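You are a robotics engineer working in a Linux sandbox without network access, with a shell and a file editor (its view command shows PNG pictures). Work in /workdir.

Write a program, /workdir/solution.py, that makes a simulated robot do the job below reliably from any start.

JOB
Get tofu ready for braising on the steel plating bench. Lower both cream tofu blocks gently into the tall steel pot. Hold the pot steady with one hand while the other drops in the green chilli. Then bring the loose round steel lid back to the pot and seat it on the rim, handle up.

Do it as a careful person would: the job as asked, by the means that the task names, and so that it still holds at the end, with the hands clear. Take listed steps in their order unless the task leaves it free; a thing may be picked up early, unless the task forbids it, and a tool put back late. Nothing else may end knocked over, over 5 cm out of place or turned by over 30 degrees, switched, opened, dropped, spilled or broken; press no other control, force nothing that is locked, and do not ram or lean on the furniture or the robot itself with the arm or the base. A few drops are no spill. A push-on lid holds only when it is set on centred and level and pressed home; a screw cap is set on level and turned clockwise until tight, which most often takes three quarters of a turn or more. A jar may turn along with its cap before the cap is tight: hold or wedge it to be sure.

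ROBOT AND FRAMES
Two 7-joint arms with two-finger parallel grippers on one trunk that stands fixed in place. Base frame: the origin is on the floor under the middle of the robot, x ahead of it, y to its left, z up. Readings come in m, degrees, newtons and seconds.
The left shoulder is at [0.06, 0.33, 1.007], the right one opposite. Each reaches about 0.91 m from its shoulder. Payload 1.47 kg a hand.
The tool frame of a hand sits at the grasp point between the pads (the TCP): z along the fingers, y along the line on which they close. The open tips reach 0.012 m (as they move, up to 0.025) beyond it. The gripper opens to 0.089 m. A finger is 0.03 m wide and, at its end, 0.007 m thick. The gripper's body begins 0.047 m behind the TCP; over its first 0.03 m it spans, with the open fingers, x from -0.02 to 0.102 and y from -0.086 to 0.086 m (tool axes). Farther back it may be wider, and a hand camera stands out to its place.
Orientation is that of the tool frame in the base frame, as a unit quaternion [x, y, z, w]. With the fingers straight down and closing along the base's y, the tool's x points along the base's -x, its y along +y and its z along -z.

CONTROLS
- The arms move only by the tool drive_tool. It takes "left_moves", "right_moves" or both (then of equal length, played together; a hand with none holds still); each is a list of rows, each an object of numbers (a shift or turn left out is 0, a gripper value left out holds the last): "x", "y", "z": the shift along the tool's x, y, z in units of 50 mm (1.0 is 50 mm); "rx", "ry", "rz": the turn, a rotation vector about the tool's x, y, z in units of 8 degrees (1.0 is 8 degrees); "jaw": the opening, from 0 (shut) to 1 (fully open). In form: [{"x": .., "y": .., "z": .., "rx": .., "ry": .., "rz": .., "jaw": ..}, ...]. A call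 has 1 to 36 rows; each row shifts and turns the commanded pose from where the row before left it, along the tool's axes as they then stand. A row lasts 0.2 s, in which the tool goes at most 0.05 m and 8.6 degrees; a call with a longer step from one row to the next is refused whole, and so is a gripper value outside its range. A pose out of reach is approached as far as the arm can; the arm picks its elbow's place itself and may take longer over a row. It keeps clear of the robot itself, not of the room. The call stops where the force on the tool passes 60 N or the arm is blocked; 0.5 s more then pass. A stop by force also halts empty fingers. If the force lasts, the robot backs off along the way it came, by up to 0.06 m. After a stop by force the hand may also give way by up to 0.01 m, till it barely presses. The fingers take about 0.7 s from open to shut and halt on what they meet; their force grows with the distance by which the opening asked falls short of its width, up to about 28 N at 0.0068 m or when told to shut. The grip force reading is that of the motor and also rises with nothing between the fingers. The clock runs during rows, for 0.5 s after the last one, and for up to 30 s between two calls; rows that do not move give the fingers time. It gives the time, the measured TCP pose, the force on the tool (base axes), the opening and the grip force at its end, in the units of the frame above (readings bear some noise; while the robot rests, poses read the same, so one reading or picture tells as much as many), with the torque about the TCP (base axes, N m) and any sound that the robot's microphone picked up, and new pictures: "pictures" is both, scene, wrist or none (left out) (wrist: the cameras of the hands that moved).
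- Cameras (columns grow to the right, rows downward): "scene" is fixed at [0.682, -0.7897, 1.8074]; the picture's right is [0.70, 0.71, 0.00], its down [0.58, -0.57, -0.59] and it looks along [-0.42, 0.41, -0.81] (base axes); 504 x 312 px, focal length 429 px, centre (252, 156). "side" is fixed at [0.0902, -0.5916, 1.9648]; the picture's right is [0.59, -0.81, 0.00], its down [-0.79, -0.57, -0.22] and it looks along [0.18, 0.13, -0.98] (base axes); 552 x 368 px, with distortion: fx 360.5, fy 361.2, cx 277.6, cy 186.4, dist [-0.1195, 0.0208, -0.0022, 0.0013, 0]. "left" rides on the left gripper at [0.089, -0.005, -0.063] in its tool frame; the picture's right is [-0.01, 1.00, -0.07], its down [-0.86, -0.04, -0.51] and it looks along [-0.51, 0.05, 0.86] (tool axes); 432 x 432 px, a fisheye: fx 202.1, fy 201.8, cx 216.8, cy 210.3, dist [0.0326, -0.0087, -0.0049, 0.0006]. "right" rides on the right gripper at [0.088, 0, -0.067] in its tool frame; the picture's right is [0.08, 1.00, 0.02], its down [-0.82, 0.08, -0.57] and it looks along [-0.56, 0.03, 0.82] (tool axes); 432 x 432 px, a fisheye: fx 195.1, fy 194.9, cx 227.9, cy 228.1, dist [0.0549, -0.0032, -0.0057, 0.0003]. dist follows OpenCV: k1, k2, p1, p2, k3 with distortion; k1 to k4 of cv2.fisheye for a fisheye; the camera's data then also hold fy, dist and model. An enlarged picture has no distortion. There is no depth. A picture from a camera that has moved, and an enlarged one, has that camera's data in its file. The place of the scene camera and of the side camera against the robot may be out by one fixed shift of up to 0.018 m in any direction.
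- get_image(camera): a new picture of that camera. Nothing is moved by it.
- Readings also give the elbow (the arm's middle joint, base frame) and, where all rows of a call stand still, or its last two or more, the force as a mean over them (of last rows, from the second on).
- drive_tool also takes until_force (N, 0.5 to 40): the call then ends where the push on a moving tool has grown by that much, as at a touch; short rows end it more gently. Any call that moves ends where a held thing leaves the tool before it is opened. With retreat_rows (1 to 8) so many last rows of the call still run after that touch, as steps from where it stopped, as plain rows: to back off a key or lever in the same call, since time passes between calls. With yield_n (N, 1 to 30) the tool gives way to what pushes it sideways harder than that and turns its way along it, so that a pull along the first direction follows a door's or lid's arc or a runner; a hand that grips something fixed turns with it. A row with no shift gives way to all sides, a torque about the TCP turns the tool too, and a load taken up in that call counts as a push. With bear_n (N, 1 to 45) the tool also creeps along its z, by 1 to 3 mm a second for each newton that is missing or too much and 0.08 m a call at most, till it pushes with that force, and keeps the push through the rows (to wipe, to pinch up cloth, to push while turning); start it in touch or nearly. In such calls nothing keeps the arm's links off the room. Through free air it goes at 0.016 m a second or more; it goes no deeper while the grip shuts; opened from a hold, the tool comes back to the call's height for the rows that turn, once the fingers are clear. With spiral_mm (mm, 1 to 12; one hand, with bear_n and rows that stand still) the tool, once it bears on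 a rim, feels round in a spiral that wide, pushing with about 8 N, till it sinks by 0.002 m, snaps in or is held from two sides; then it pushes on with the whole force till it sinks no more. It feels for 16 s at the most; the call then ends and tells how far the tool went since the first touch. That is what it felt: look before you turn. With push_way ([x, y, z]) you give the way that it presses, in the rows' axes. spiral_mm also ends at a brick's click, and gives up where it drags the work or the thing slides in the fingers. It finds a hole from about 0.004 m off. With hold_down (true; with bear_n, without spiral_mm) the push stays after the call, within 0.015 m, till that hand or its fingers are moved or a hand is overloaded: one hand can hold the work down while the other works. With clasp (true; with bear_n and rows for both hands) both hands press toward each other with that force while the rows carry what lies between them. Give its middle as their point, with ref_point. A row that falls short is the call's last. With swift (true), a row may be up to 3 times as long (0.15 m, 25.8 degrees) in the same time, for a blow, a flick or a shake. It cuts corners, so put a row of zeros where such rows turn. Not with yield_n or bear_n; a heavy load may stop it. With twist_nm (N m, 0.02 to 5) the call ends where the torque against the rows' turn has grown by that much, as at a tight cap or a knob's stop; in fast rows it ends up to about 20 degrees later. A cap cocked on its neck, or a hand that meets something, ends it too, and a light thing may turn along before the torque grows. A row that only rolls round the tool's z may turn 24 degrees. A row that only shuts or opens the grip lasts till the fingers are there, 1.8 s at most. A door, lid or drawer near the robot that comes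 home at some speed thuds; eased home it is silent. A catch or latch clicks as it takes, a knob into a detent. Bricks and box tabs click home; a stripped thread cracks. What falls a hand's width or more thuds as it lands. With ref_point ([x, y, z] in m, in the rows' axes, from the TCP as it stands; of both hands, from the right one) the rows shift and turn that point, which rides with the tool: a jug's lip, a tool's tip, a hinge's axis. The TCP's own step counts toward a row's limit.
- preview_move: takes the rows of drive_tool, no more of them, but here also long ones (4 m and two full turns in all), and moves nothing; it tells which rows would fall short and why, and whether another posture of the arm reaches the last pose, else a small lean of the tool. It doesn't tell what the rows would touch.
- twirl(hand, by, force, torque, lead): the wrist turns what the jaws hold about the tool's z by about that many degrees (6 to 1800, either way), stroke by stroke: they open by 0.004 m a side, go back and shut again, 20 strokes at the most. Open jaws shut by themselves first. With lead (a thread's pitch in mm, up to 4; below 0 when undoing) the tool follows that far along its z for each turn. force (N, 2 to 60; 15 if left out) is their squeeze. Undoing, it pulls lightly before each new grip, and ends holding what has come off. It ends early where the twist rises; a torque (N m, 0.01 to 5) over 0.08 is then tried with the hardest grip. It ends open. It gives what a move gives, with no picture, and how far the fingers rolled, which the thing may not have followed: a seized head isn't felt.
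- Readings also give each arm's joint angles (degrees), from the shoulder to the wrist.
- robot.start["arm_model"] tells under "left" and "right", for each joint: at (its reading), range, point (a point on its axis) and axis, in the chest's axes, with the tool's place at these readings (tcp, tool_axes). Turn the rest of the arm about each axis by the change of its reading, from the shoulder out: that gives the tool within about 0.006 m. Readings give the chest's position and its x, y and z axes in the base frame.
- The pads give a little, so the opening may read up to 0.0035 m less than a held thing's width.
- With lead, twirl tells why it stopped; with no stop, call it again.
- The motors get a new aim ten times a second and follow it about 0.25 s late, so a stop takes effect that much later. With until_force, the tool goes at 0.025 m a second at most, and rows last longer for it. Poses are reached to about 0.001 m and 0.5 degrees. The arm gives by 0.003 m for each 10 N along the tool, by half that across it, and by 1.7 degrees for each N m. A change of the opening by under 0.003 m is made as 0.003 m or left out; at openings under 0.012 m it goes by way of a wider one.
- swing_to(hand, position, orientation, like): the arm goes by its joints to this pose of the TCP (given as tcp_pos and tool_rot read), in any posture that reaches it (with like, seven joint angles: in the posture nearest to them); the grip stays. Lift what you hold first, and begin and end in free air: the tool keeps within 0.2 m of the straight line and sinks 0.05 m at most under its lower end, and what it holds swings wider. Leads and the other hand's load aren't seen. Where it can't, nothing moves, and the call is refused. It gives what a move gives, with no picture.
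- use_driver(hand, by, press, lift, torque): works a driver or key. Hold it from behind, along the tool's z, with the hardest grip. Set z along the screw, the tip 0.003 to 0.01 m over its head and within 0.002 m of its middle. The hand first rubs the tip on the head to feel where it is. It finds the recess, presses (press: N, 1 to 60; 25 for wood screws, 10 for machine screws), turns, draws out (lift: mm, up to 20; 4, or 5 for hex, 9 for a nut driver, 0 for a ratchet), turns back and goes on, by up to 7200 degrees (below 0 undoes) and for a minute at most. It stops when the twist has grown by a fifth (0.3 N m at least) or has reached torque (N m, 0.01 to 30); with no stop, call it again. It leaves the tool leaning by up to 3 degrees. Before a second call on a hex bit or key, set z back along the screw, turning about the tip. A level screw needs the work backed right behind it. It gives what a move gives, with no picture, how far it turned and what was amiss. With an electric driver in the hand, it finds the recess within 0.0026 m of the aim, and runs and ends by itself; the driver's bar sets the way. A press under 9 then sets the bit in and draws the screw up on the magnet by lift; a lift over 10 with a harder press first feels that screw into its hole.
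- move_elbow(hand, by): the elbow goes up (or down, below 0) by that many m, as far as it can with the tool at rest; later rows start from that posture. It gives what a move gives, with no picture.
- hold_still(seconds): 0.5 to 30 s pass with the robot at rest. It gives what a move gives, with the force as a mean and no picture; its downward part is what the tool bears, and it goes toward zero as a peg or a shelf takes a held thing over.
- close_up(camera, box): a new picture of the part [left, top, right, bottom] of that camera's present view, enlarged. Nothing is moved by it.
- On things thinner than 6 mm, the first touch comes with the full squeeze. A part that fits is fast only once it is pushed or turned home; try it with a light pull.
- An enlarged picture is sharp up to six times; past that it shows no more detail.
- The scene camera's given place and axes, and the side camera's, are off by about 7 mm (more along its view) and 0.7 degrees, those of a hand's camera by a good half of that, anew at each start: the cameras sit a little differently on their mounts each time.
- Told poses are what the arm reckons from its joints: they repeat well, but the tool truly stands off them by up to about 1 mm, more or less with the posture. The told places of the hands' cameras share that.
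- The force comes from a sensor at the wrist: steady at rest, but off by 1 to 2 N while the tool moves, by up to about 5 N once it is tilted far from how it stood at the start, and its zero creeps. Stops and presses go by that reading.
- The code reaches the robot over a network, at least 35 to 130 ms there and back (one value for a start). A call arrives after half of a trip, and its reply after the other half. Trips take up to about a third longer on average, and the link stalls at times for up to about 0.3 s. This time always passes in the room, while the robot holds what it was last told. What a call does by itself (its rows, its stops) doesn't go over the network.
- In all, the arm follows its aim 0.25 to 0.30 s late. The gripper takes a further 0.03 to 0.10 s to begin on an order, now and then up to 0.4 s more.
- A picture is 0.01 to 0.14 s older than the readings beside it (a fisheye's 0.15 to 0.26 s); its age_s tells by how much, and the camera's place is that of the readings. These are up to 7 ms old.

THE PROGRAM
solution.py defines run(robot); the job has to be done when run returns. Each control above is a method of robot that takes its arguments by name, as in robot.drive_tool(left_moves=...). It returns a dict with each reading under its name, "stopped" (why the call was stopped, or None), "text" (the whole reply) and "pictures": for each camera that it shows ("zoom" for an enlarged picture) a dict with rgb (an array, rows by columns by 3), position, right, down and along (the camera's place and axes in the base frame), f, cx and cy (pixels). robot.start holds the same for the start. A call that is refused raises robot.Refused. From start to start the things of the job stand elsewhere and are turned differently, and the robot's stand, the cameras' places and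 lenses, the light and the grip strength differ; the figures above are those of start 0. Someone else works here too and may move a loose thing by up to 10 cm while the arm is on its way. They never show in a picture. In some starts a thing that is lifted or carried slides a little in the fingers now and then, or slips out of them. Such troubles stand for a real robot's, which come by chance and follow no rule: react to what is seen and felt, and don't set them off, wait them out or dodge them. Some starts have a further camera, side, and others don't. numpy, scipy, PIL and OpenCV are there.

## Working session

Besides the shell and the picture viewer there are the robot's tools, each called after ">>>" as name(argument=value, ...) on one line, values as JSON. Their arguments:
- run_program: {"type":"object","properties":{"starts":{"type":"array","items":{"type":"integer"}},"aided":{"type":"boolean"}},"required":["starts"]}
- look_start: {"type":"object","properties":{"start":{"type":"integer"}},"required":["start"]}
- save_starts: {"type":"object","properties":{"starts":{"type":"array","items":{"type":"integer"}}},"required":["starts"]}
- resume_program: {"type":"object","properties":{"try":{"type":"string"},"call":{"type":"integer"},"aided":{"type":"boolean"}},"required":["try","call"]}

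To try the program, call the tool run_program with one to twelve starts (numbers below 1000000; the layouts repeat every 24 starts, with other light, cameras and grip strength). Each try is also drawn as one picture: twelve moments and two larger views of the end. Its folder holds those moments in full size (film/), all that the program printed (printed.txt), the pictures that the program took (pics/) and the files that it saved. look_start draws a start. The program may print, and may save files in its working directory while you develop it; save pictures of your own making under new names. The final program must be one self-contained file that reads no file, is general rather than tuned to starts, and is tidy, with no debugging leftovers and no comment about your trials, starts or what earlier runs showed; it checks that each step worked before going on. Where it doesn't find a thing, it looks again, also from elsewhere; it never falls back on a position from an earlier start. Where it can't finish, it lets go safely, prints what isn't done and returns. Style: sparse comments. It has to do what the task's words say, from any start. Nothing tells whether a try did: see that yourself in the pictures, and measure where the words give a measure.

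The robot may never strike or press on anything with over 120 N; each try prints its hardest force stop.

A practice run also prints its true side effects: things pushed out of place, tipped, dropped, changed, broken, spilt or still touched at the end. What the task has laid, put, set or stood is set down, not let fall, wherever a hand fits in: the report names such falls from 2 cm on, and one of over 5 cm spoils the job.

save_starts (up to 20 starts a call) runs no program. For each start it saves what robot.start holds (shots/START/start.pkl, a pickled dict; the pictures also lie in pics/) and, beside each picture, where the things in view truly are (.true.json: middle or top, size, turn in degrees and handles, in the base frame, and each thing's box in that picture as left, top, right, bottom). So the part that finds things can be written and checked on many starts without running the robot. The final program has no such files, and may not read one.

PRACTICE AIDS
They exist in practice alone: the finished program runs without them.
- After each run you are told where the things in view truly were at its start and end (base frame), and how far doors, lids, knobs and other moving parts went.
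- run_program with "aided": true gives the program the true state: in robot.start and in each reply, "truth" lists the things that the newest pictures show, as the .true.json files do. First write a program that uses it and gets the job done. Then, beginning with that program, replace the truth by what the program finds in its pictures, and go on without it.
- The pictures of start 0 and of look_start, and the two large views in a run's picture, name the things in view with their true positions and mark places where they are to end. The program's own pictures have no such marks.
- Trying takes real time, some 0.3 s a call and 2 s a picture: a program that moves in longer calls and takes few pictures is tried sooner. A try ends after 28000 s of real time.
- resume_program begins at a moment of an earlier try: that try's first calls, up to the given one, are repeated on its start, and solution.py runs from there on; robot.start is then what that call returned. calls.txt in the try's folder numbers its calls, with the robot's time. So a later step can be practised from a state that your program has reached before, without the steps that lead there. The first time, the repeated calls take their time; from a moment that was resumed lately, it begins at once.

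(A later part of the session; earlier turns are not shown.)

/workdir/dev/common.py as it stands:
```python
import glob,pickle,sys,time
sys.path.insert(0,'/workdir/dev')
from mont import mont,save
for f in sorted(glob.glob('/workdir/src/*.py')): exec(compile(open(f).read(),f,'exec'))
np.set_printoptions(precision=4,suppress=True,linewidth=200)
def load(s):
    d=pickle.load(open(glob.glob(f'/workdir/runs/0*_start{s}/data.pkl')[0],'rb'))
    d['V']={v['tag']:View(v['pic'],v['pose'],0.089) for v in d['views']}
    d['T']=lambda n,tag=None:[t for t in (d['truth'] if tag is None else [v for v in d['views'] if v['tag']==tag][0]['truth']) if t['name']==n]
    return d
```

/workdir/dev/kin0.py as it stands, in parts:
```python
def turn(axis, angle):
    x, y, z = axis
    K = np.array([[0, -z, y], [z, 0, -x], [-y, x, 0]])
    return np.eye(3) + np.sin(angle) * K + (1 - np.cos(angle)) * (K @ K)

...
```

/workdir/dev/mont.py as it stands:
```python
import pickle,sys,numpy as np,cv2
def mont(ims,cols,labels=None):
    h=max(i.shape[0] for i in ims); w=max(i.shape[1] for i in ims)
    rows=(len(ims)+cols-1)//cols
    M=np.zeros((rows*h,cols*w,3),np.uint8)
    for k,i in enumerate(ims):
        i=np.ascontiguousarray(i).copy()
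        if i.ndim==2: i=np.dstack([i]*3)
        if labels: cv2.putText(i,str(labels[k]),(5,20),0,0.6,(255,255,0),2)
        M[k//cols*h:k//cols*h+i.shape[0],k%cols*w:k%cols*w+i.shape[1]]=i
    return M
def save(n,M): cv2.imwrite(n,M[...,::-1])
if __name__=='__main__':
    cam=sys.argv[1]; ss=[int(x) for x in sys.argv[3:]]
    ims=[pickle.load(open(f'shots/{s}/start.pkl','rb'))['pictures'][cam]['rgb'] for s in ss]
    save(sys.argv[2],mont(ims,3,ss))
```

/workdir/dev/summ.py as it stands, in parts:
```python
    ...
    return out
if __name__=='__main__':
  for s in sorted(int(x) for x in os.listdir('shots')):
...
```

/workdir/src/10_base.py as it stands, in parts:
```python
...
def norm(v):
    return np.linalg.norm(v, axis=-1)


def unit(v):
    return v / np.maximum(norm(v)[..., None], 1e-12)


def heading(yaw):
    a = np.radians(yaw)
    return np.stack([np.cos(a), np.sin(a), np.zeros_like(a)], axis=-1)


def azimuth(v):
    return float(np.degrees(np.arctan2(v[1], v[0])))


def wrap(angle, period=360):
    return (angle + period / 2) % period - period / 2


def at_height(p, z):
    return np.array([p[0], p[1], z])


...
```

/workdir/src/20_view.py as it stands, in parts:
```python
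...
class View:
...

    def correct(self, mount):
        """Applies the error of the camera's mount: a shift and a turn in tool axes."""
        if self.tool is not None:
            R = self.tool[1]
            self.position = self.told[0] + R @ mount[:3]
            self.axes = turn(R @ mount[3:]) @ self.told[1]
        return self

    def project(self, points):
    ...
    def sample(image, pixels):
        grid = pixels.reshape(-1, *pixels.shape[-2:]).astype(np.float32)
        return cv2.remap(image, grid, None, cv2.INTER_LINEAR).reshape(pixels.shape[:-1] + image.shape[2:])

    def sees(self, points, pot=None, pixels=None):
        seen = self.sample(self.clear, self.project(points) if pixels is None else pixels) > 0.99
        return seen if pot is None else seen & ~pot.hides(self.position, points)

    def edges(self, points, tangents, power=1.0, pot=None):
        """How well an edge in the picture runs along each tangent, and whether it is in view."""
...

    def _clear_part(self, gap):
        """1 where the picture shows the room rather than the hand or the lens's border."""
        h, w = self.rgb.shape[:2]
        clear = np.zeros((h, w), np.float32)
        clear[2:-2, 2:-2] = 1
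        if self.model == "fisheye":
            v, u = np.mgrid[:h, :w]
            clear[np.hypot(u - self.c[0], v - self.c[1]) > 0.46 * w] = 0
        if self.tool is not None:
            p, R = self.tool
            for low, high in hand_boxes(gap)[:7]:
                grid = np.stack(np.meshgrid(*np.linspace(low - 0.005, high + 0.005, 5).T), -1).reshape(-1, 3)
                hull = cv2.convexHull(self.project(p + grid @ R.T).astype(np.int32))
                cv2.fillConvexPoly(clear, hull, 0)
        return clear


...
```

View /workdir/v/a.png

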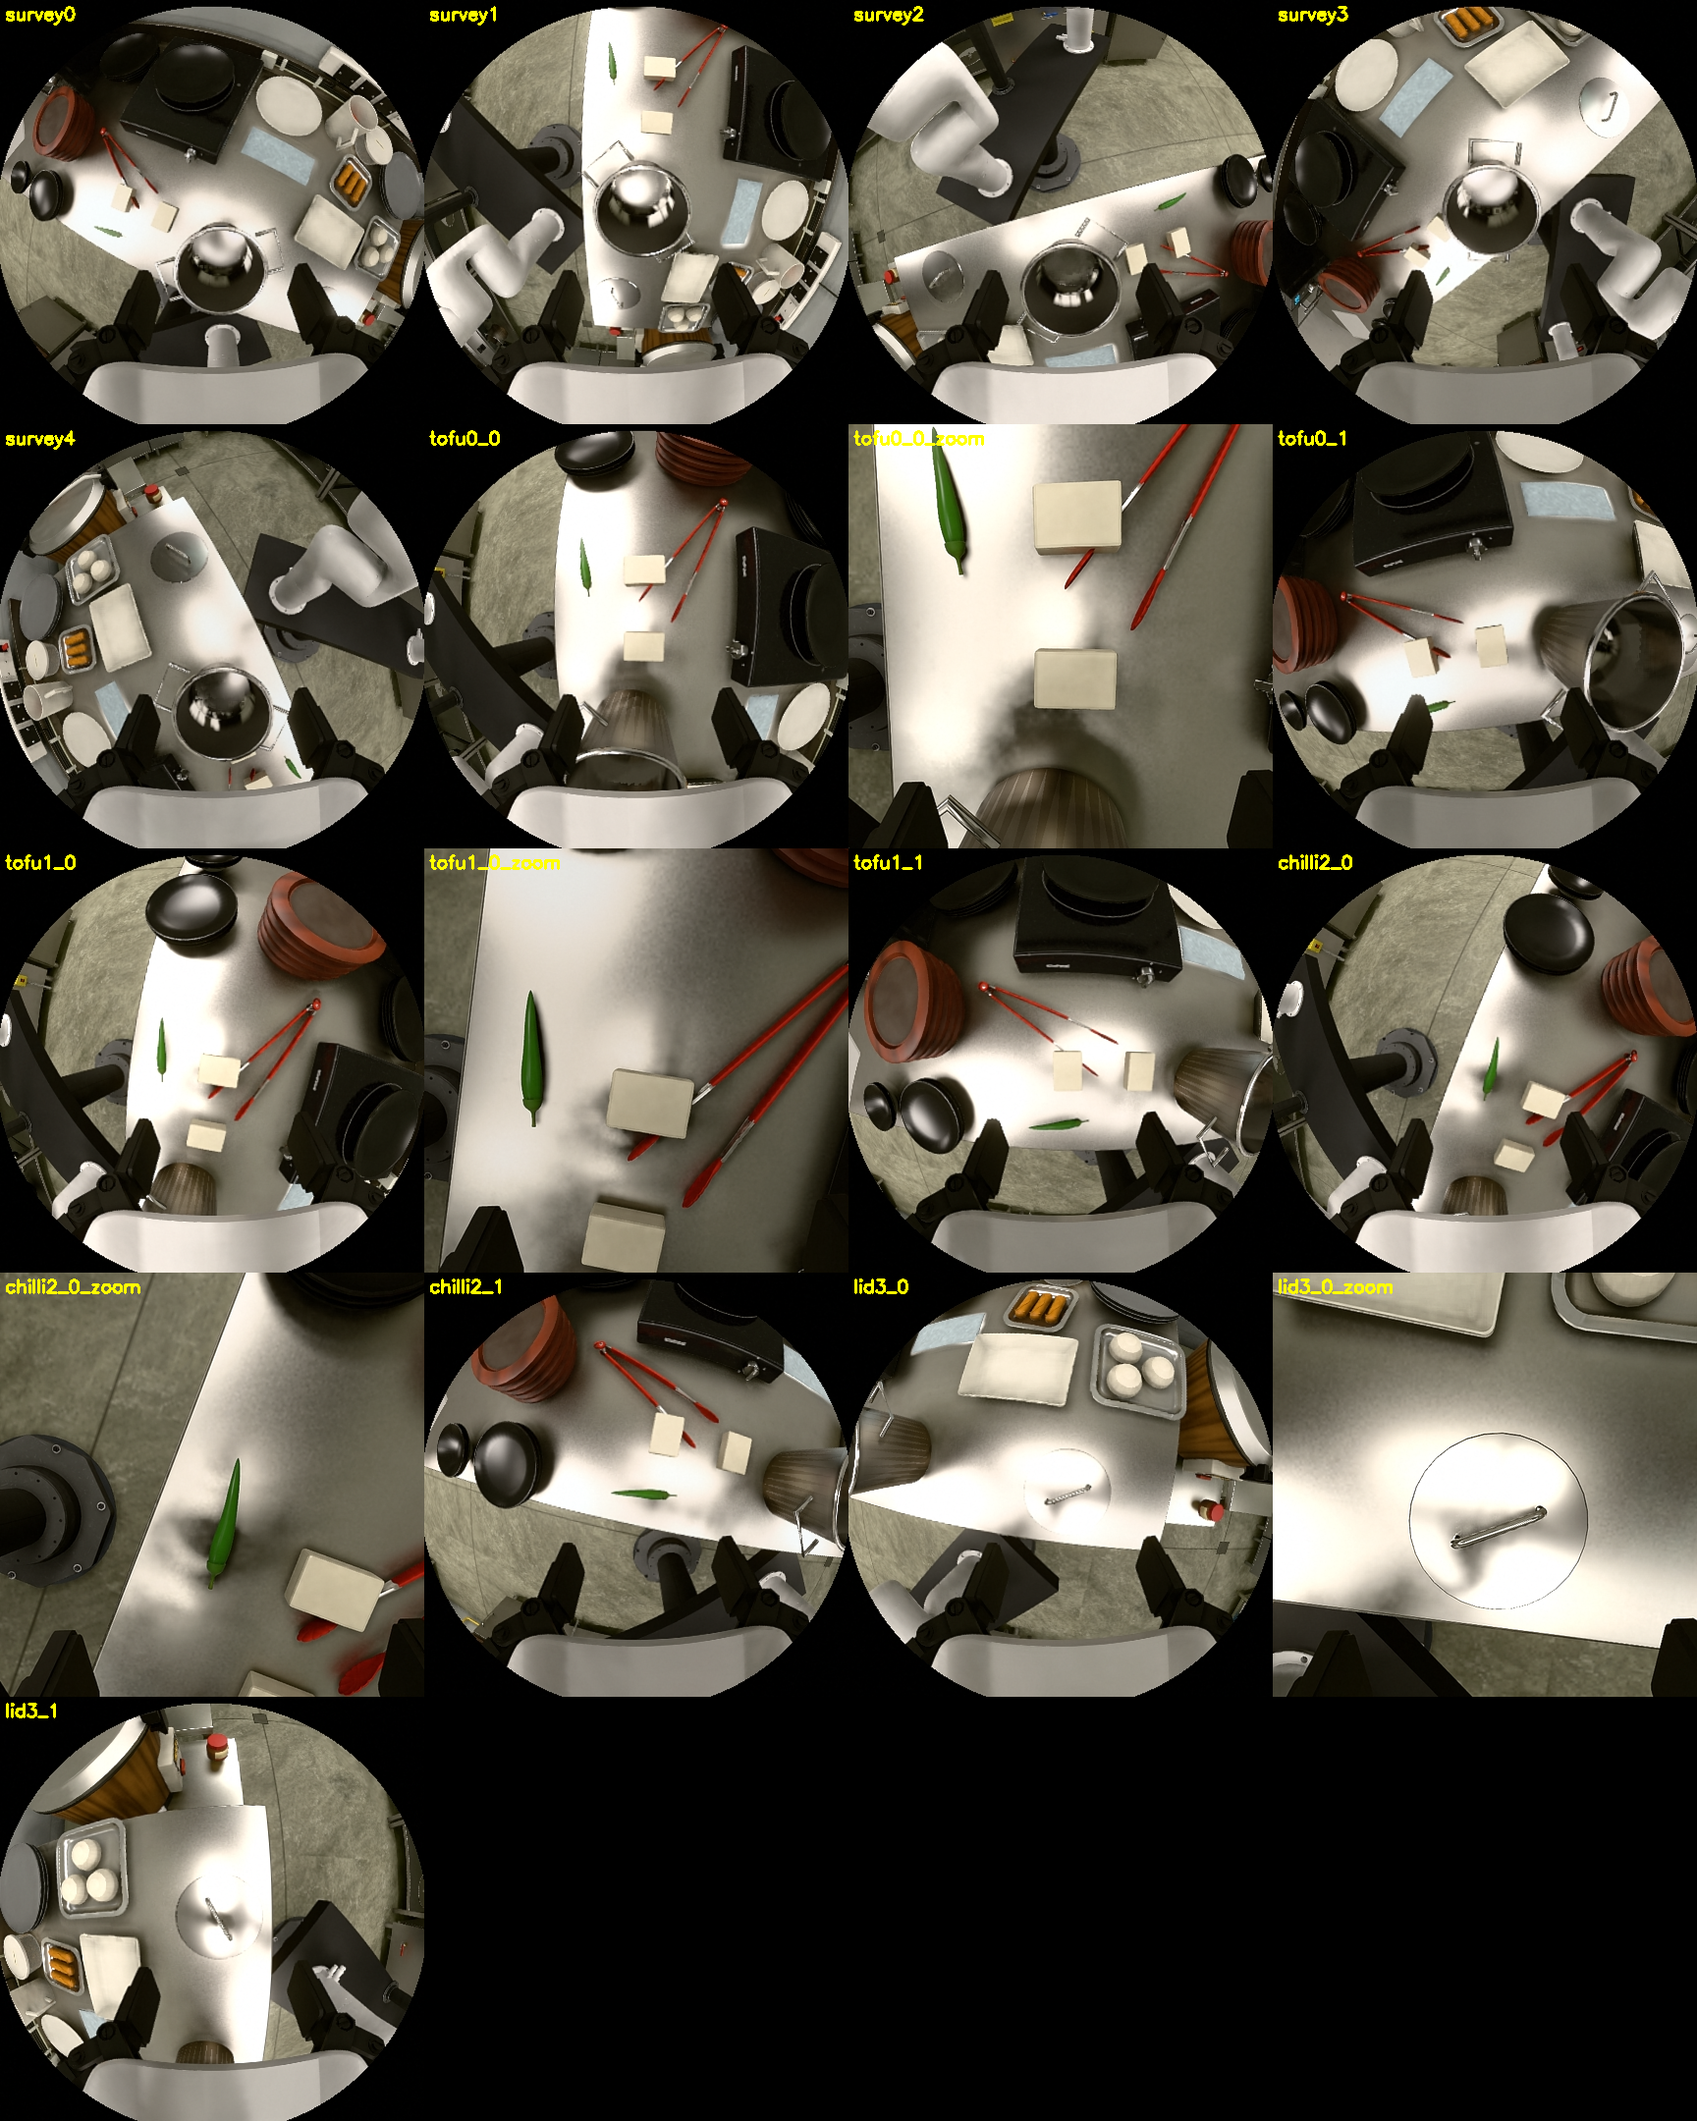

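```bash
cd /workdir/dev && cat > t_sizes.py <<'E'
import pickle,glob,numpy as np
for s in range(120,144):
    d=pickle.load(open(glob.glob(f'/workdir/runs/0*_start{s}/data.pkl')[0],'rb'))
    out=[]
    for t in d['truth']:
        if t['name'] in('soup pot','pot lid','tofu block','chilli'):
            out.append('%s(%.2f,%.2f,%d)'%(t['name'].split()[-1][:3],*t['centre'][:2],t.get('yaw',0))+('' if t['name']=='tofu block' else ' %.3f'%t['size'][0]))
    print(s-120,' '.join(out))
for t in d['truth']: print(t)
E
python3 t_sizes.py
```

```text
0 blo(0.52,-0.37,0) pot(0.39,-0.46,83) 0.246 blo(0.62,-0.28,0) chi(0.56,-0.18,-128) 0.123 lid(0.07,-0.67,-112) 0.164
1 blo(0.53,-0.34,0) pot(0.40,-0.52,144) 0.246 blo(0.63,-0.25,0) chi(0.54,-0.17,-124) 0.123 lid(0.16,-0.64,115) 0.164
2 blo(0.54,-0.31,0) pot(0.43,-0.44,-35) 0.246 blo(0.63,-0.22,0) chi(0.58,-0.35,-139) 0.123 lid(0.08,-0.69,-39) 0.164
3 blo(0.56,-0.28,0) pot(0.42,-0.37,125) 0.246 blo(0.64,-0.17,0) chi(0.56,-0.07,129) 0.123 lid(0.26,-0.53,159) 0.164
4 blo(0.57,-0.33,0) pot(0.43,-0.39,-39) 0.246 blo(0.66,-0.24,0) chi(0.67,-0.09,-168) 0.123 lid(0.21,-0.61,-66) 0.164
5 blo(0.55,-0.35,0) pot(0.40,-0.49,-34) 0.246 blo(0.64,-0.26,0) chi(0.44,-0.28,25) 0.123 lid(0.11,-0.61,137) 0.164
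6 blo(0.58,-0.31,0) pot(0.41,-0.46,151) 0.246 blo(0.67,-0.22,0) chi(0.75,-0.20,-11) 0.123 lid(0.11,-0.65,-147) 0.164
7 blo(0.54,-0.37,0) pot(0.33,-0.49,123) 0.246 blo(0.64,-0.29,0) chi(0.60,-0.37,133) 0.123 lid(0.09,-0.71,-46) 0.164
8 blo(0.55,-0.30,0) pot(0.45,-0.45,123) 0.246 blo(0.63,-0.21,0) chi(0.57,-0.16,24) 0.123 lid(0.15,-0.64,-106) 0.164
9 blo(0.52,-0.34,0) pot(0.41,-0.48,29) 0.246 blo(0.61,-0.24,0) chi(0.52,-0.22,-56) 0.123 lid(0.10,-0.61,131) 0.164
10 blo(0.53,-0.40,0) pot(0.42,-0.54,128) 0.246 blo(0.63,-0.31,0) chi(0.51,-0.47,-63) 0.123 lid(0.16,-0.61,-172) 0.164
11 blo(0.40,0.49,0) pot(0.57,0.41,22) 0.246 blo(0.32,0.59,0) chi(0.22,0.60,-34) 0.123 lid(0.72,-0.05,-79) 0.164
12 blo(0.51,-0.41,0) pot(0.40,-0.51,-47) 0.246 blo(0.61,-0.32,0) chi(0.67,-0.23,-160) 0.123 lid(0.10,-0.68,-179) 0.164
13 blo(0.55,-0.29,0) pot(0.42,-0.47,-57) 0.246 blo(0.63,-0.19,0) chi(0.60,-0.10,159) 0.123 lid(0.19,-0.63,-142) 0.164
14 blo(0.56,-0.30,0) pot(0.38,-0.39,-111) 0.246 blo(0.65,-0.20,0) chi(0.59,-0.09,-142) 0.123 lid(0.12,-0.68,57) 0.164
15 blo(0.53,-0.34,0) pot(0.46,-0.54,147) 0.246 blo(0.62,-0.25,0) chi(0.54,-0.23,175) 0.123 lid(0.00,-0.71,132) 0.164
16 blo(0.71,-0.18,0) pot(0.54,-0.26,-167) 0.246 blo(0.80,-0.09,0) chi(0.71,-0.03,128) 0.123 lid(0.27,-0.49,-42) 0.164
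17 blo(0.52,-0.34,0) pot(0.42,-0.53,113) 0.246 blo(0.61,-0.25,0) chi(0.30,-0.36,3) 0.123 lid(0.12,-0.64,74) 0.164
18 blo(0.53,-0.39,0) pot(0.43,-0.55,139) 0.246 blo(0.62,-0.29,0) chi(0.57,-0.16,47) 0.123 lid(0.19,-0.63,160) 0.164
19 blo(0.50,-0.43,0) pot(0.41,-0.61,104) 0.246 blo(0.60,-0.35,0) chi(0.29,-0.47,42) 0.123 lid(0.08,-0.67,-156) 0.164
20 blo(0.47,-0.38,0) pot(0.30,-0.46,-141) 0.246 blo(0.56,-0.28,0) chi(0.44,-0.27,-164) 0.123 lid(0.05,-0.76,33) 0.164
21 blo(0.35,-0.63,0) pot(0.15,-0.57,117) 0.246 blo(0.48,-0.65,0) chi(0.60,-0.58,58) 0.123 lid(-0.07,-0.52,176) 0.164
22 blo(0.57,-0.28,0) pot(0.43,-0.39,58) 0.246 blo(0.66,-0.19,0) chi(0.69,-0.07,177) 0.123 lid(0.23,-0.57,61) 0.164
23 blo(0.56,-0.26,0) pot(0.47,-0.40,-41) 0.246 blo(0.64,-0.16,0) chi(0.62,-0.04,-172) 0.123 lid(0.19,-0.64,88) 0.164
{'name': 'tofu block', 'centre': [0.559, -0.263, 0.843], 'corners': [[0.518, -0.261, 0.843], [0.571, -0.303, 0.843], [0.601, -0.265, 0.842], [0.547, -0.223, 0.843]], 'top_z': 0.857}
{'name': 'soup pot', 'centre': [0.475, -0.398, 0.918], 'size': [0.246, 0.156, 0.18], 'yaw': -41.0, 'tilt': 0, 'foot_top_z': [0.828, 1.008], 'handles': [[0.386, -0.321, 0.973], [0.565, -0.474, 0.973]]}
{'name': 'tofu block', 'centre': [0.638, -0.16, 0.843], 'corners': [[0.597, -0.16, 0.843], [0.653, -0.199, 0.831], [0.68, -0.161, 0.831], [0.625, -0.121, 0.843]], 'top_z': 0.858}
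{'name': 'chilli', 'centre': [0.624, -0.041, 0.838], 'size': [0.123, 0.018, 0.02], 'yaw': -172.0, 'tilt': 0, 'foot_top_z': [0.828, 0.848]}
{'name': 'pot lid', 'centre': [0.193, -0.636, 0.848], 'size': [0.164, 0.164, 0.04], 'yaw': 88.0, 'tilt': 0, 'foot_top_z': [0.828, 0.868], 'handles': [[0.193, -0.636, 0.863]]}
```

```bash
cd /workdir/dev && cat >> common.py <<'E'
def loadc(s):
    d=load(s); m=pickle.load(open(f'/workdir/cache/mount{s}.pkl','rb'))
    for v in d['V'].values(): v.correct(m)
    d['bench']=d['T']('soup pot')[0]['foot_top_z'][0]
    return d
E
cat > t_col.py <<'E'
from common import *
ims=[];L=[]
for s in range(120,144):
    d=loadc(s); out=[]
    for tag in ('survey0','survey1','tofu0_0','tofu0_0_zoom','tofu0_1'):
        v=d['V'].get(tag)
        T=d['T']('tofu block',tag) if v else []
        if not T: continue
        c=np.array(T[0]['centre'])+[0,0,0.015]
        P=c+0.012*heading(np.arange(0,360,30.))
        a=v.sample(v.rgb,v.project(P[None]))[0].mean(0)
        P=c+0.065*heading(np.arange(0,360,10.))-[0,0,0.03]
        b=np.median(v.sample(v.rgb,v.project(P[None]))[0],0)
        out.append('%3d %3d %3d/%3d %3d %3d'%(*a,*b))
    if s%2==0: print(s,' | '.join(out))
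    if s%4==1:
        g=np.arange(-0.55,0.55,0.003); A,B=np.meshgrid(-g,-g,indexing='ij')
        pc=np.array(d['T']('soup pot')[0]['centre'])
        P=np.dstack([A+pc[0],B+pc[1],A*0+d['bench']+0.02])
        st=[np.where(v.sees(P)[...,None],v.sample(v.rgb,v.project(P)),np.nan) for k,v in d['V'].items() if 'survey' in k]
        ims.append(np.nan_to_num(np.nanmedian(st,0)).astype('u1'));L.append(s)
save('../v/a.png',mont(ims,3,L))
E
python3 t_col.py 2>/dev/null
```

```text
120 235 221 193/245 238 227 | 251 235 202/193 183 170 | 233 219 187/161 148 134 | 190 179 149/120 115 100 | 223 208 178/239 228 214
122 227 218 174/231 225 196 | 213 204 161/190 183 151 | 223 212 163/134 129 101 | 183 170 128/107 100  77 | 209 199 154/215 208 175
124 234 203 169/243 217 193 | 250 218 179/148 133 111 | 241 208 169/165 147 127 | 168 167 126/106 106  85 | 226 196 161/241 217 192
126 227 197 195/241 217 227 | 225 194 188/201 176 182 | 224 192 184/171 152 155 | 203 188 153/153 147 129 | 220 188 182/237 211 218
128 254 248 219/254 254 254 | 218 209 181/222 219 205 | 220 210 179/183 178 162 | 184 184 161/142 148 140 | 222 213 181/244 241 225
130 253 238 203/253 244 222 | 254 244 205/250 237 210 | 254 240 197/170 160 137 | 214 206 174/128 128 113 | 251 232 191/246 235 210
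132 254 254 225/254 254 238 | 254 254 215/198 195 169 | 254 254 210/193 190 163 | 221 197 176/157 144 135 | 254 254 219/254 253 227
134 239 229 194/254 253 235 | 242 231 193/149 147 124 | 254 242 201/198 195 171 | 205 186 163/152 144 133 | 254 242 202/255 255 254
136 254 254 221/231 230 217 | 252 246 210/152 153 135 | 254 254 217/161 157 146 | 208 217 190/118 125 118 | 228 221 190/228 230 216
138 254 254 226/255 255 253 | 254 254 200/254 254 229 | 254 253 195/230 215 180 | 248 232 185/189 186 161 | 254 253 195/254 254 222
140 231 206 185/230 211 205 | 254 228 202/171 158 148 | 227 202 178/207 188 179 | 191 184 152/172 170 155 | 227 202 178/237 218 213
142 240 221 212/252 239 238 | 254 237 224/201 189 186 | 251 233 218/193 181 178 | 230 204 186/181 162 153 | 238 219 206/251 239 240
```

View /workdir/v/a.png

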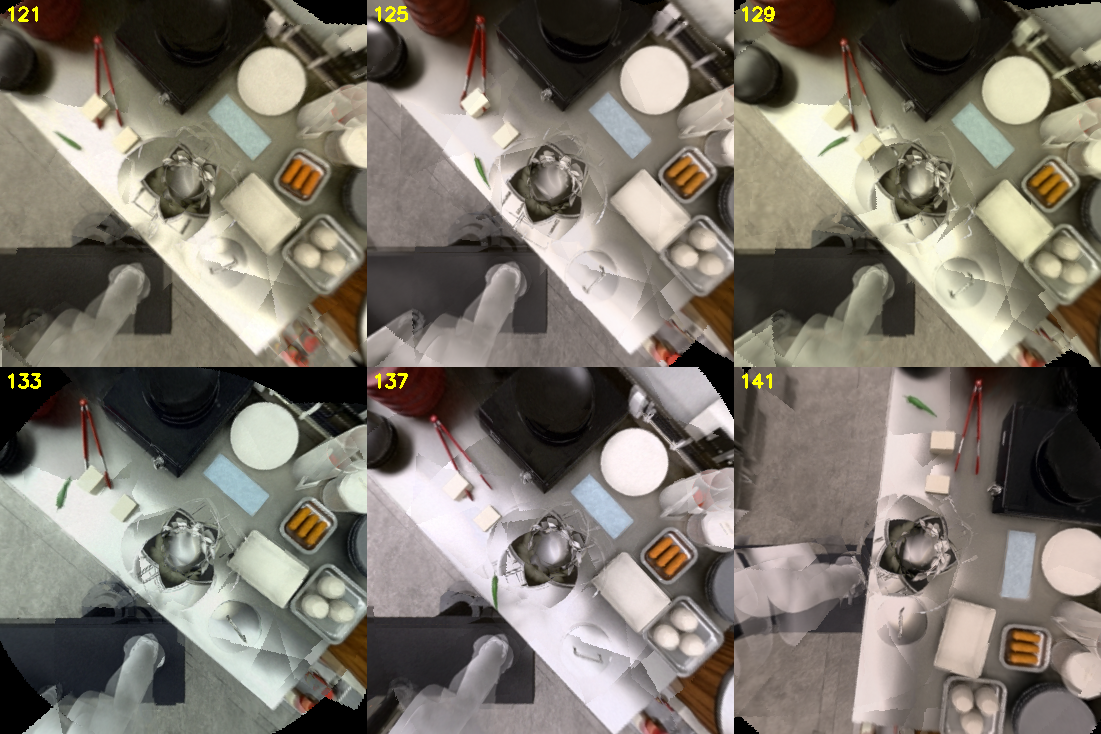

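```bash
cd /workdir && python3 - <<'E'
p='src/20_view.py'; s=open(p).read()
s=s.replace('''    def correct(self, mount):''','''        self.tints = self._tints()

    def _tints(self):
        """How cream, green and red each pixel is, with the camera's colour cast taken out."""
        grey = self.tone.mean(2)
        neutral = (self.clear > 0) & (grey >= np.median(grey[self.clear > 0]))
        white = np.median(self.tone[neutral] / grey[neutral, None], axis=0)
        r, g, b = np.moveaxis(np.log((self.tone / white)**2 + 0.06), 2, 0)
        cream = np.interp((r + g) / 2 - b, [-0.05, 0.13, 0.22, 0.32], [-0.6, 1.6, 1.6, 0])
        cream *= np.clip((grey - 0.6) / 0.12, 0, 1) * (np.abs(r - g) < 0.15)
        green = np.clip((g - np.maximum(r, b) - 0.06) / 0.2, 0, 1)
        red = np.clip((r - np.maximum(g, b) - 0.12 - np.abs(g - b)) / 0.35, 0, 1)
        return np.dstack([cream, green, red]).astype(np.float32)

    def correct(self, mount):''').replace('''+ 1e-5

        self.tints''','''+ 1e-5
        self.tints''')
s=s.replace('''    def _clear_part(self, gap):''','''    def from_above(self, grid, pot=None):
        """For a level grid of points: the edges' way (two layers), their strength, the tints, and what is seen."""
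        pixels = self.project(grid).astype(np.float32)
        J = self.sample(self.tensor, pixels) / np.float32(self.grain)
        a, b = np.gradient(pixels, axis=(0, 1))

        def form(u, v):
            return (J[..., 0] * u[..., 0] * v[..., 0] + J[..., 2] * u[..., 1] * v[..., 1]
                    + J[..., 1] * (u[..., 0] * v[..., 1] + u[..., 1] * v[..., 0]))

        xx, xy, yy = form(a, a), form(a, b), form(b, b)
        total = J[..., 0] + J[..., 2]
        strength = total / (total + 2)
        k = strength / (xx + yy + 1e-9)
        sharp = np.minimum(np.sqrt(np.abs(np.cross(a, b))), 1.2)
        layers = np.dstack([k * (yy - xx), -2 * k * xy, total / (total + 8), self.sample(self.tints, pixels)])
        return layers, self.sees(grid, pot, pixels) * sharp**2

    def _clear_part(self, gap):''')
open(p,'w').write(s)
E
cat > src/30_things.py <<'E'

# ---------------------------------------------------------------- the things

BUSY, CREAM, GREEN, RED = 2, 3, 4, 5


def line(a, b, step=0.004):
    """Points along a line, each with the line's direction."""
    a, b = np.array(a, float), np.array(b, float)
    n = max(2, round(norm(b - a) / step))
    return np.c_[a + np.outer((np.arange(n) + 0.5) / n, b - a), np.tile(unit(b - a), (n, 1))]


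def circle(radius, z, n=72):
    angles = np.arange(n) * 360 / n
    return np.c_[radius * heading(angles) + z * UP, heading(angles + 90)]


def rectangle(x, y, z):
    corners = [(x, y, z), (-x, y, z), (-x, -y, z), (x, -y, z)]
    return np.vstack([line(corners[i - 1], corners[i]) for i in range(4)])


def box_distance(points, low, high):
    d = np.maximum(low - points, points - high)
    return norm(np.maximum(d, 0)) + np.minimum(d.max(-1), 0)


def rod_distance(points, a, b):
    a, b = np.asarray(a), np.asarray(b)
    t = np.clip((points - a) @ (b - a) / ((b - a) @ (b - a)), 0, 1)
    return norm(points - a - t[..., None] * (b - a))


@dataclass(eq=False)
class Thing:
    """Something that stands on foot. Its outline and patches (layer, weight, points) say how it looks."""
    foot: np.ndarray = None
    yaw: float = 0.0
    scale: float = 1.0
    period = 180

    @property
    def axes(self):
        return turn(np.radians(self.yaw) * UP)

    def place(self, local):
        return self.foot + self.scale * np.asarray(local) @ self.axes.T

    def local(self, points):
        return (points - self.foot) @ self.axes / self.scale

    def distance(self, points):
        return self.shape(self.local(points)) * self.scale


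class Pot(Thing):
    RADIUS, BORE, HEIGHT, FLOOR = 0.078, 0.0745, 0.18, 0.006
    EAR = np.array([0.118, 0.040, 0.145])

    @property
    def rim(self):
        return self.place(self.HEIGHT * UP)

    def outline(self):
        x, y, z = self.EAR
        parts = [circle(0.073, self.HEIGHT), circle(0.080, self.HEIGHT)]
        for s, d in itertools.product((1, -1), (0.0045, -0.0045)):
            parts += [line((s * x + d, -y, z), (s * x + d, y, z), 0.006)]
            parts += [line((s * 0.085, k * y + d, z), (s * x, k * y + d, z), 0.006) for k in (1, -1)]
        return np.vstack(parts)

    def patches(self):
        return []

    def shape(self, q):
        r = np.hypot(q[..., 0], q[..., 1])
        return np.minimum(box_distance(np.stack([r, q[..., 2]], -1), [-1, 0], [self.RADIUS + 0.002, self.HEIGHT]),
                          box_distance(np.abs(q), self.EAR * UP - 0.005, self.EAR + 0.005))

    def hides(self, eye, points):
        """Whether the pot stands between the eye and points outside it."""
        a, d = points[..., :2] - self.foot[:2], eye[:2] - points[..., :2]
        top = (self.rim[2] - points[..., 2]) / np.maximum(eye[2] - points[..., 2], 1e-6)
        t = np.clip(-(a * d).sum(-1) / ((d * d).sum(-1) + 1e-12), 0, np.clip(top, 0, 1))
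        return norm(a + t[..., None] * d) < self.RADIUS + 0.006


class Lid(Thing):
    RADIUS, BAR, BAR_HEIGHT = 0.082, 0.040, 0.035

    def outline(self):
        bar = [line((-self.BAR, y, self.BAR_HEIGHT), (self.BAR, y, self.BAR_HEIGHT), 0.003) for y in (0.0045, -0.0045)]
        return np.vstack([circle(self.RADIUS, 0.003)] + bar)

    def patches(self):
        return [(BUSY, -0.4, circle(0.066, 0.003, 24))]

    def shape(self, q):
        r = np.hypot(q[..., 0], q[..., 1])
        return np.minimum(box_distance(np.stack([r, q[..., 2]], -1), [-1, -1], [self.RADIUS, 0.005]),
                          box_distance(np.abs(q), -1, [self.BAR + 0.005, 0.005, self.BAR_HEIGHT + 0.005]))


@dataclass(eq=False)
class Block(Thing):
    FLAT, ON_EDGE, ON_END = (0.068, 0.048, 0.030), (0.068, 0.030, 0.048), (0.048, 0.030, 0.068)
    size: tuple = FLAT

    @property
    def middle(self):
        return self.place(self.size[2] / 2 * UP)

    def outline(self):
        x, y, z = self.size
        return rectangle(x / 2 - 0.0005, y / 2 - 0.0005, z - 0.001)

    def patches(self):
        x, y, z = self.size
        inside = np.vstack([rectangle(x / 2 - d, y / 2 - d, z) for d in (0.007, 0.012)])
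        return [(CREAM, 0.4, inside), (CREAM, -0.3, rectangle(x / 2 + 0.02, y / 2 + 0.02, z / 2)), (BUSY, -0.6, inside)]

    def shape(self, q):
        x, y, z = self.size
        return box_distance(q, [-x / 2, -y / 2, 0], [x / 2, y / 2, z])


class Chilli(Thing):
    """Its stalk points along x."""
    LENGTH, RADIUS = 0.123, 0.009
    PROFILE = np.array([(-0.056, 0.002), (-0.030, 0.0055), (0.0, 0.0075), (0.025, 0.0085), (0.044, 0.007)])
    period = 360

    def outline(self):
        return np.vstack([line((a[0], s * a[1], self.RADIUS), (b[0], s * b[1], self.RADIUS))
                          for a, b in zip(self.PROFILE, self.PROFILE[1:]) for s in (1, -1)])

    def patches(self):
        z = self.RADIUS
        inside = np.vstack([line((-0.058, 0, z), (0.058, 0, z)), self.outline() * [1, 0.5, 1, 1, 1, 1]])
        around = self.outline()
        around[:, 1] += 0.006 * np.sign(around[:, 1])
        ends = [line((s * 0.066, 0, z), (s * 0.078, 0, z), 0.002) for s in (1, -1)]
        return [(GREEN, 1.0, inside), (GREEN, -1.0, np.vstack([around] + ends))]

    def shape(self, q):
        return rod_distance(q, (-0.054, 0, self.RADIUS), (0.054, 0, self.RADIUS)) - self.RADIUS


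class Tongs(Thing):
    """Its foot is under the hinge, and the arms open along x."""
    LENGTH, MIDDLE = 0.268, 0.015
    period = 360

    @classmethod
    def arm(cls, x, side, out=0.0):
        return np.array([x, side * (0.0047 + 0.110 * x + out), cls.MIDDLE])

    def outline(self):
        return np.vstack([line(self.arm(0.03, s, d), self.arm(0.26, s, d), 0.008)
                          for s in (1, -1) for d in (0.004, -0.004)])

    def patches(self):
        def along(spans, out=0.0):
            return np.vstack([line(self.arm(a, s, out), self.arm(b, s, out)) for s in (1, -1) for a, b in spans])
        return [(RED, 1.0, along([(0.028, 0.17), (0.22, 0.264)])), (RED, -0.8, along([(0.03, 0.26)], 0.018)),
                (RED, -0.3, along([(0.175, 0.214), (0.272, 0.29)]))]

    def shape(self, q):
        across = np.abs(q[..., 1]) - 0.0047 - 0.110 * np.clip(q[..., 0], 0, self.LENGTH)
        return box_distance(np.stack([q[..., 0], across, q[..., 2]], -1),
                            [-0.025, -0.003, 0], [self.LENGTH, 0.003, 2 * self.MIDDLE])

E
cat > src/40_find.py <<'E'

# ---------------------------------------------------------------- finding things

def level_grid(centre, half, step):
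    g = np.arange(-round(half / step), round(half / step) + 1) * step
    return centre + np.stack(np.meshgrid(g, g, [0.0], indexing="ij"), -1)[:, :, 0]


def search(kind, views, centre, half, pot=None, count=4, step=0.003, turn_step=10, blur=0.6):
    """The likeliest places of a thing that stands at centre's height, within half of it."""
    outline, patches = kind.outline(), kind.patches()
    marks = np.vstack([outline] + [points for _, _, points in patches])[:, :3]
    reach = int(norm(marks[:, :2]).max() / step) + 2
    grid = level_grid(centre, half + reach * step, step)
    heights, level = np.unique(marks[:, 2].round(3), return_inverse=True)
    fields = []
    for z in heights:
        seen = [view.from_above(grid + z * UP, pot) for view in views]
        mean = sum(layers * w[..., None] for layers, w in seen) / (sum(w for _, w in seen)[..., None] + 0.3)
        fields.append(cv2.GaussianBlur(mean.astype(np.float32), (0, 0), blur))
    best, best_yaw = np.full(grid.shape[:2], -9.0), np.zeros(grid.shape[:2])
    for yaw in np.arange(0, kind.period, turn_step):
        way = 2 * (np.arctan2(outline[:, 4], outline[:, 3]) + np.radians(yaw))
        weights = [np.c_[np.cos(way), np.sin(way), np.zeros((len(way), 4))] / len(way)]
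        weights += [np.tile(np.eye(6)[layer] * w / len(points), (len(points), 1)) for layer, w, points in patches]
        cells = np.round(marks @ turn(np.radians(yaw) * UP).T / step).astype(int) + reach
        kernels = np.zeros((len(heights), 2 * reach + 1, 2 * reach + 1, 6), np.float32)
        np.add.at(kernels, (level, cells[:, 0], cells[:, 1]), np.vstack(weights))
        score = sum(cv2.filter2D(field[..., k], -1, kernel[..., k]) for field, kernel in zip(fields, kernels)
                    for k in range(6) if kernel[..., k].any())
        best_yaw[score > best] = yaw
        best = np.maximum(best, score)
    peak = best == ndimage.maximum_filter(best, round(0.05 / step))
    i, j = np.nonzero(peak & (np.abs(grid - centre).max(-1) <= half))
    order = np.argsort(-best[i, j])[:count]
    return [replace(kind, foot=grid[i[k], j[k]], yaw=best_yaw[i[k], j[k]]) for k in order]


def likeness(kind, poses, views, pot=None, power=1.0):
    """How well the pictures bear out each pose (x, y, z, yaw, scale) of a thing."""
    R = turn(np.radians(poses[:, 3:4]) * UP).transpose(0, 2, 1)

    def placed(marks):
        return poses[:, None, :3] + poses[:, 4, None, None] * (marks[:, :3] @ R)

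    def mean(results):
        return (sum(w * value.mean(1) for w, (value, _) in zip(trust, results))
                / (sum(w * (0.8 * seen.mean(1) + 0.2 * seen.any()) for w, (_, seen) in zip(trust, results)) + 0.05))

    def patch(view, layer, points):
        pixels = view.project(points)
        seen = view.sees(points, pot, pixels)
        if layer == BUSY:
            total = view.sample(view.tensor, pixels)[..., ::2].sum(-1) / view.grain
            return seen * total / (total + 8), seen
        return seen * view.sample(view.tints, pixels)[..., layer - CREAM], seen

    trust = [min(view.f[0] / norm(view.position - poses[0, :3]) / 400, 2)**2 for view in views]
    outline = kind.outline()
    points, tangents = placed(outline), outline[:, 3:] @ R
    score = mean([view.edges(points, tangents, power, pot) for view in views])
    for layer, weight, marks in kind.patches():
        points = placed(marks)
        score = score + weight * mean([patch(view, layer, points) for view in views])
    return score


def fit(thing, views, pot=None, shift=0.003, rise=0.0, spin=5.0, grow=0.0):
    """The thing moved to where it suits the pictures best, and how well it does."""
    rng = np.random.default_rng(0)
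    pose, spread = np.r_[thing.foot, thing.yaw, thing.scale], np.array([shift, shift, rise, spin, grow])
    for power in np.linspace(1.0, 0.7, 8):
        poses = pose + spread * rng.standard_normal((60, 5))
        poses[0] = pose
        best = poses[np.argsort(-likeness(thing, poses, views, pot, power))[:10]]
        spread = 0.3 * spread + 0.7 * np.sqrt(((best - pose)**2).mean(0))
        pose = best.mean(0)
    return replace(thing, foot=pose[:3], yaw=pose[3], scale=pose[4]), likeness(thing, pose[None], views, pot)[0]


def find(kind, views, centre, half, pot=None, count=3, rise=0.0, **how):
    """Fitted candidates with their scores, the best first."""
    found = [fit(thing, views, pot, rise=rise) for thing in search(kind, views, centre, half, pot, count, **how)]
    return sorted(found, key=lambda pair: -pair[1])

E
cd dev && cat > t_find.py <<'E'
from common import *
import warnings; warnings.simplefilter('ignore')
def tyaw(t):
    if 'corners' not in t: return t['yaw']
    c=np.array(t['corners']); a=c[1]-c[0]; e=c[2]-c[1]
    return azimuth(a if norm(a)>norm(e) else e)
def rep(found,T,period=180):
    o=[]
    for th,sc in found:
        t=min(T,key=lambda t:norm(np.array(t['centre'][:2])-th.foot[:2])) if T else None
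        if t and norm(np.array(t['centre'][:2])-th.foot[:2])<0.02: o.append('%.2f[%.1f,%.0f]'%(sc,1000*norm(np.array(t['centre'][:2])-th.foot[:2]),wrap(th.yaw-tyaw(t),period)))
        else: o.append('%.2f'%sc)
    return ' '.join(o)
if __name__=='__main__':
  for s in map(int,sys.argv[1:]):
    d=loadc(s); V=[v for k,v in d['V'].items() if 'survey' in k]; t0=time.time()
    last=[k for k in d['V'] if 'survey' in k][-1]
    pc=at_height(d['T']('soup pot')[0]['centre'],d['bench'])
    P=find(Pot(),V,pc,0.12,count=2,rise=0.004); pot=P[0][0]; t1=time.time()
    print(s,'pot',rep(P,d['T']('soup pot',last)),'dz%.1f'%(1000*(pot.foot[2]-d['bench'])),end=' | ')
    print('tofu',rep(find(Block(),V,pc,0.55,pot,4),d['T']('tofu block')),end=' | '); t2=time.time()
    print('lid',rep(find(Lid(),V,pc,0.55,pot,3),d['T']('pot lid')),end=' | ');t3=time.time()
    print('chi',rep(find(Chilli(),V,pc,0.55,pot,2),d['T']('chilli'),360),end=' | ');t4=time.time()
    print('tongs',rep(find(Tongs(),V,pc,0.6,pot,2,turn_step=3,step=0.005),[]),'| t',np.diff([t0,t1,t2,t3,t4,time.time()]).round(1))
E
python3 -c "import numpy,cv2,scipy;print(numpy.__version__,cv2.__version__,scipy.__version__)"; python3 t_find.py 120 121
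```

```text
2.3.5 4.12.0 1.16.1
120 pot 0.63[0.9,-0] 0.11 dz0.0 | tofu 0.92[0.2,1] 0.78[0.8,0] 0.38 0.31 | lid 0.56[0.6,-1] 0.33 0.32 | chi 1.38[4.6,-1] 0.88 | tongs 1.47 0.70 | t [0.3 1.5 1.1 1.  1.9]
121 pot 0.61[1.2,1] 0.09 dz-1.8 | tofu 0.79[1.7,-1] 0.69[2.3,-2] 0.41 0.40 | lid 0.38[0.9,0] 0.32 0.29 | chi 1.19[4.6,-1] 0.86 | tongs 1.13 0.54 | t [0.3 1.5 1.2 1.  1.9]
```

```bash
cd /workdir && sed -i 's/np.abs(np.cross(a, b))), 1.2)/np.abs(a[..., 0] * b[..., 1] - a[..., 1] * b[..., 0])), 1.2)/' src/20_view.py && cd dev && export OMP_NUM_THREADS=1 OPENBLAS_NUM_THREADS=1 && (python3 t_find.py $(seq 122 132) > /tmp/a.txt & python3 t_find.py $(seq 133 143) > /tmp/b.txt; wait); cat /tmp/a.txt /tmp/b.txt | sed 's/| t .*//'
```

```text
122 pot 0.66[1.9,0] 0.11 dz1.9 | tofu 0.81[1.9,-0] 0.76[1.8,-1] 0.42 0.30 | lid 0.51[4.3,3] 0.35 0.33 | chi 1.66[3.5,-0] 0.85 | tongs 1.17 0.60 
123 pot 0.64[0.5,-0] 0.09 dz-0.5 | tofu 0.95[1.6,1] 0.90[1.3,-1] 0.36 0.26 | lid 0.42[1.8,-1] 0.37 0.28 | chi 1.49[2.2,-0] 0.84 | tongs 1.44 0.76 
124 pot 0.64[0.8,0] 0.11 dz-0.2 | tofu 0.87[0.7,-0] 0.84[1.3,0] 0.34 0.32 | lid 0.52[2.1,0] 0.35 0.33 | chi 1.40[3.2,0] 0.83 | tongs 1.32 0.66 
125 pot 0.67[0.4,1] 0.14 dz0.8 | tofu 0.77[1.1,0] 0.60[1.4,-2] 0.33 0.33 | lid 0.39[0.8,0] 0.38 0.34 | chi 1.49[1.7,-1] 0.82 | tongs 1.21 0.86 
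126 pot 0.65[0.4,0] 0.12 dz-0.1 | tofu 0.87[0.5,0] 0.76[1.4,-0] 0.36 0.28 | lid 0.49[0.4,-1] 0.30 0.27 | chi 1.19[4.3,-2] 0.84 | tongs 1.47 0.66 
127 pot 0.64[0.4,-0] 0.10 dz0.2 | tofu 0.86[0.7,0] 0.82[1.4,-1] 0.40 0.36 | lid 0.53[0.0,-0] 0.31 0.29 | chi 1.66[2.3,-2] 0.82 | tongs 1.47 0.76 
128 pot 0.64[0.1,-0] 0.08 dz-1.6 | tofu 0.87[1.6,2] 0.85[1.0,-0] 0.34 0.32 | lid 0.48[2.2,-3] 0.31 0.30 | chi 1.32[2.0,-0] 0.90 | tongs 1.26 0.77 
129 pot 0.65[1.1,0] 0.13 dz-1.8 | tofu 0.89[1.0,-1] 0.89[0.4,-0] 0.40 0.34 | lid 0.45[1.3,2] 0.31 0.30 | chi 1.29[4.8,-2] 0.81 | tongs 1.13 0.53 
130 pot 0.62[0.5,1] 0.11 dz-2.3 | tofu 0.70[1.0,-0] 0.69[1.9,0] 0.40 0.38 | lid 0.39[0.7,0] 0.36 0.31 | chi 1.57[4.0,-0] 0.81 | tongs 1.43 0.59 
131 pot 0.63[0.8,-0] 0.10 dz-2.2 | tofu 0.73[0.5,-1] 0.72[0.7,-0] 0.43 0.37 | lid 0.35 0.34 0.31[4.6,-0] | chi 1.06[5.4,-0] 0.89 | tongs 1.09 0.60 
132 pot 0.64[0.5,-0] 0.12 dz-1.5 | tofu 0.66[0.7,0] 0.50 0.46 0.45[1.4,1] | lid 0.43[1.4,2] 0.36 0.29 | chi 1.34[2.3,0] 0.82 | tongs 1.34 0.64 
133 pot 0.63[0.6,0] 0.11 dz-0.2 | tofu 0.95[0.7,0] 0.88[0.6,-2] 0.42 0.34 | lid 0.49[1.4,-2] 0.33 0.29 | chi 1.44[2.4,1] 0.91 | tongs 1.21 0.67 
134 pot 0.61[0.7,0] 0.15 dz1.9 | tofu 0.97[1.1,1] 0.79[1.7,0] 0.49 0.48 | lid 0.60[0.4,1] 0.37 0.32 | chi 1.34[1.5,0] 0.81 | tongs 1.21 0.62 
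135 pot 0.64[0.6,-1] 0.10 dz-0.7 | tofu 0.90[0.2,-1] 0.83[0.5,-1] 0.39 0.35 | lid 0.41[1.4,-0] 0.35 0.33 | chi 1.25[2.5,1] 0.86 | tongs 1.29 0.44 
136 pot 0.58[1.6,-0] 0.15 dz-0.7 | tofu 0.82[1.1,-0] 0.77[0.9,-1] 0.40 0.37 | lid 0.44[1.3,1] 0.39 0.33 | chi 1.27[0.8,-1] 0.86 | tongs 1.34 0.67 
137 pot 0.61[1.5,-1] 0.11 dz-0.3 | tofu 0.76[0.7,-1] 0.60[0.3,-0] 0.40 0.38 | lid 0.39[4.0,-4] 0.33 0.27 | chi 1.46[2.9,0] 0.87 | tongs 1.18 0.63 
138 pot 0.61[0.1,0] 0.07 dz-2.5 | tofu 0.65[0.6,-0] 0.48[1.2,-1] 0.40 0.38 | lid 0.31 0.29[1.7,1] 0.29 | chi 1.10[2.9,-0] 0.87 | tongs 1.22 0.70 
139 pot 0.62[1.1,-0] 0.11 dz-0.7 | tofu 0.72[1.0,-1] 0.60[1.7,-5] 0.36 0.33 | lid 0.43[1.7,-0] 0.38 0.29 | chi 1.37[2.3,-1] 0.84 | tongs 1.16 0.73 
140 pot 0.62[1.0,1] 0.13 dz-0.8 | tofu 0.93[0.1,-0] 0.88[0.4,0] 0.28 0.27 | lid 0.46[2.3,-1] 0.37 0.34 | chi 1.46[1.7,-1] 0.80 | tongs 1.47 0.73 
141 pot 0.61[0.4,0] 0.11 dz0.4 | tofu 0.91[0.4,1] 0.91[0.6,-1] 0.37 0.31 | lid 0.50[2.0,1] 0.39 0.32 | chi 1.43[1.8,-1] 0.75 | tongs 1.54 0.70 
142 pot 0.62[0.9,1] 0.10 dz-1.1 | tofu 0.72[0.3,1] 0.70[0.8,1] 0.37 0.35 | lid 0.46[1.3,-2] 0.35 0.27 | chi 1.28[3.0,1] 0.82 | tongs 1.31 0.62 
143 pot 0.62[1.3,0] 0.05 dz-0.9 | tofu 0.82[1.7,-1] 0.82[1.2,1] 0.38 0.30 | lid 0.55[1.8,-2] 0.39 0.34 | chi 1.47[3.7,0] 0.88 | tongs 1.29 0.61 
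```

```bash
cd /workdir/dev && cat > t_free.py <<'E'
from common import *
ims=[];L=[]
for s in map(int,sys.argv[1:]):
    d=loadc(s); V=[v for k,v in d['V'].items() if 'survey' in k]
    pc=at_height(d['T']('soup pot')[0]['centre'],d['bench'])
    pot=find(Pot(),V,pc,0.12,count=1,rise=0.004)[0][0]
    G=level_grid(pc,0.6,0.004)
    S=[v.from_above(G+0.004*UP,pot) for v in V]
    mean=sum(l*w[...,None] for l,w in S)/(sum(w for l,w in S)[...,None]+0.05)
    tone=np.nanmedian([np.where(w[...,None]>0,v.sample(v.tone,v.project(G)),np.nan) for v,(l,w) in zip(V,S)],0)
    lap=[]
    for v,(l,w) in zip(V,S):
        e=np.abs(v.tone-cv2.GaussianBlur(v.tone,(0,0),1.5)).max(2); e=cv2.GaussianBlur(e,(0,0),1.0)
        lap.append(np.where(w>0,v.sample(e,v.project(G)),np.nan))
    lap=np.nan_to_num(np.nanmedian(lap,0))
    f=lambda a:(np.clip(np.nan_to_num(a),0,1)*255).astype('u1')[::-1,::-1]
    ims+=[f(tone**2),f(mean[...,2]),f(lap/0.02)];L+=[s]*3
save('../v/a.png',mont(ims,6,L))
E
python3 t_free.py 120 131 132 136 2>/dev/null
```

```text
(no output)
```

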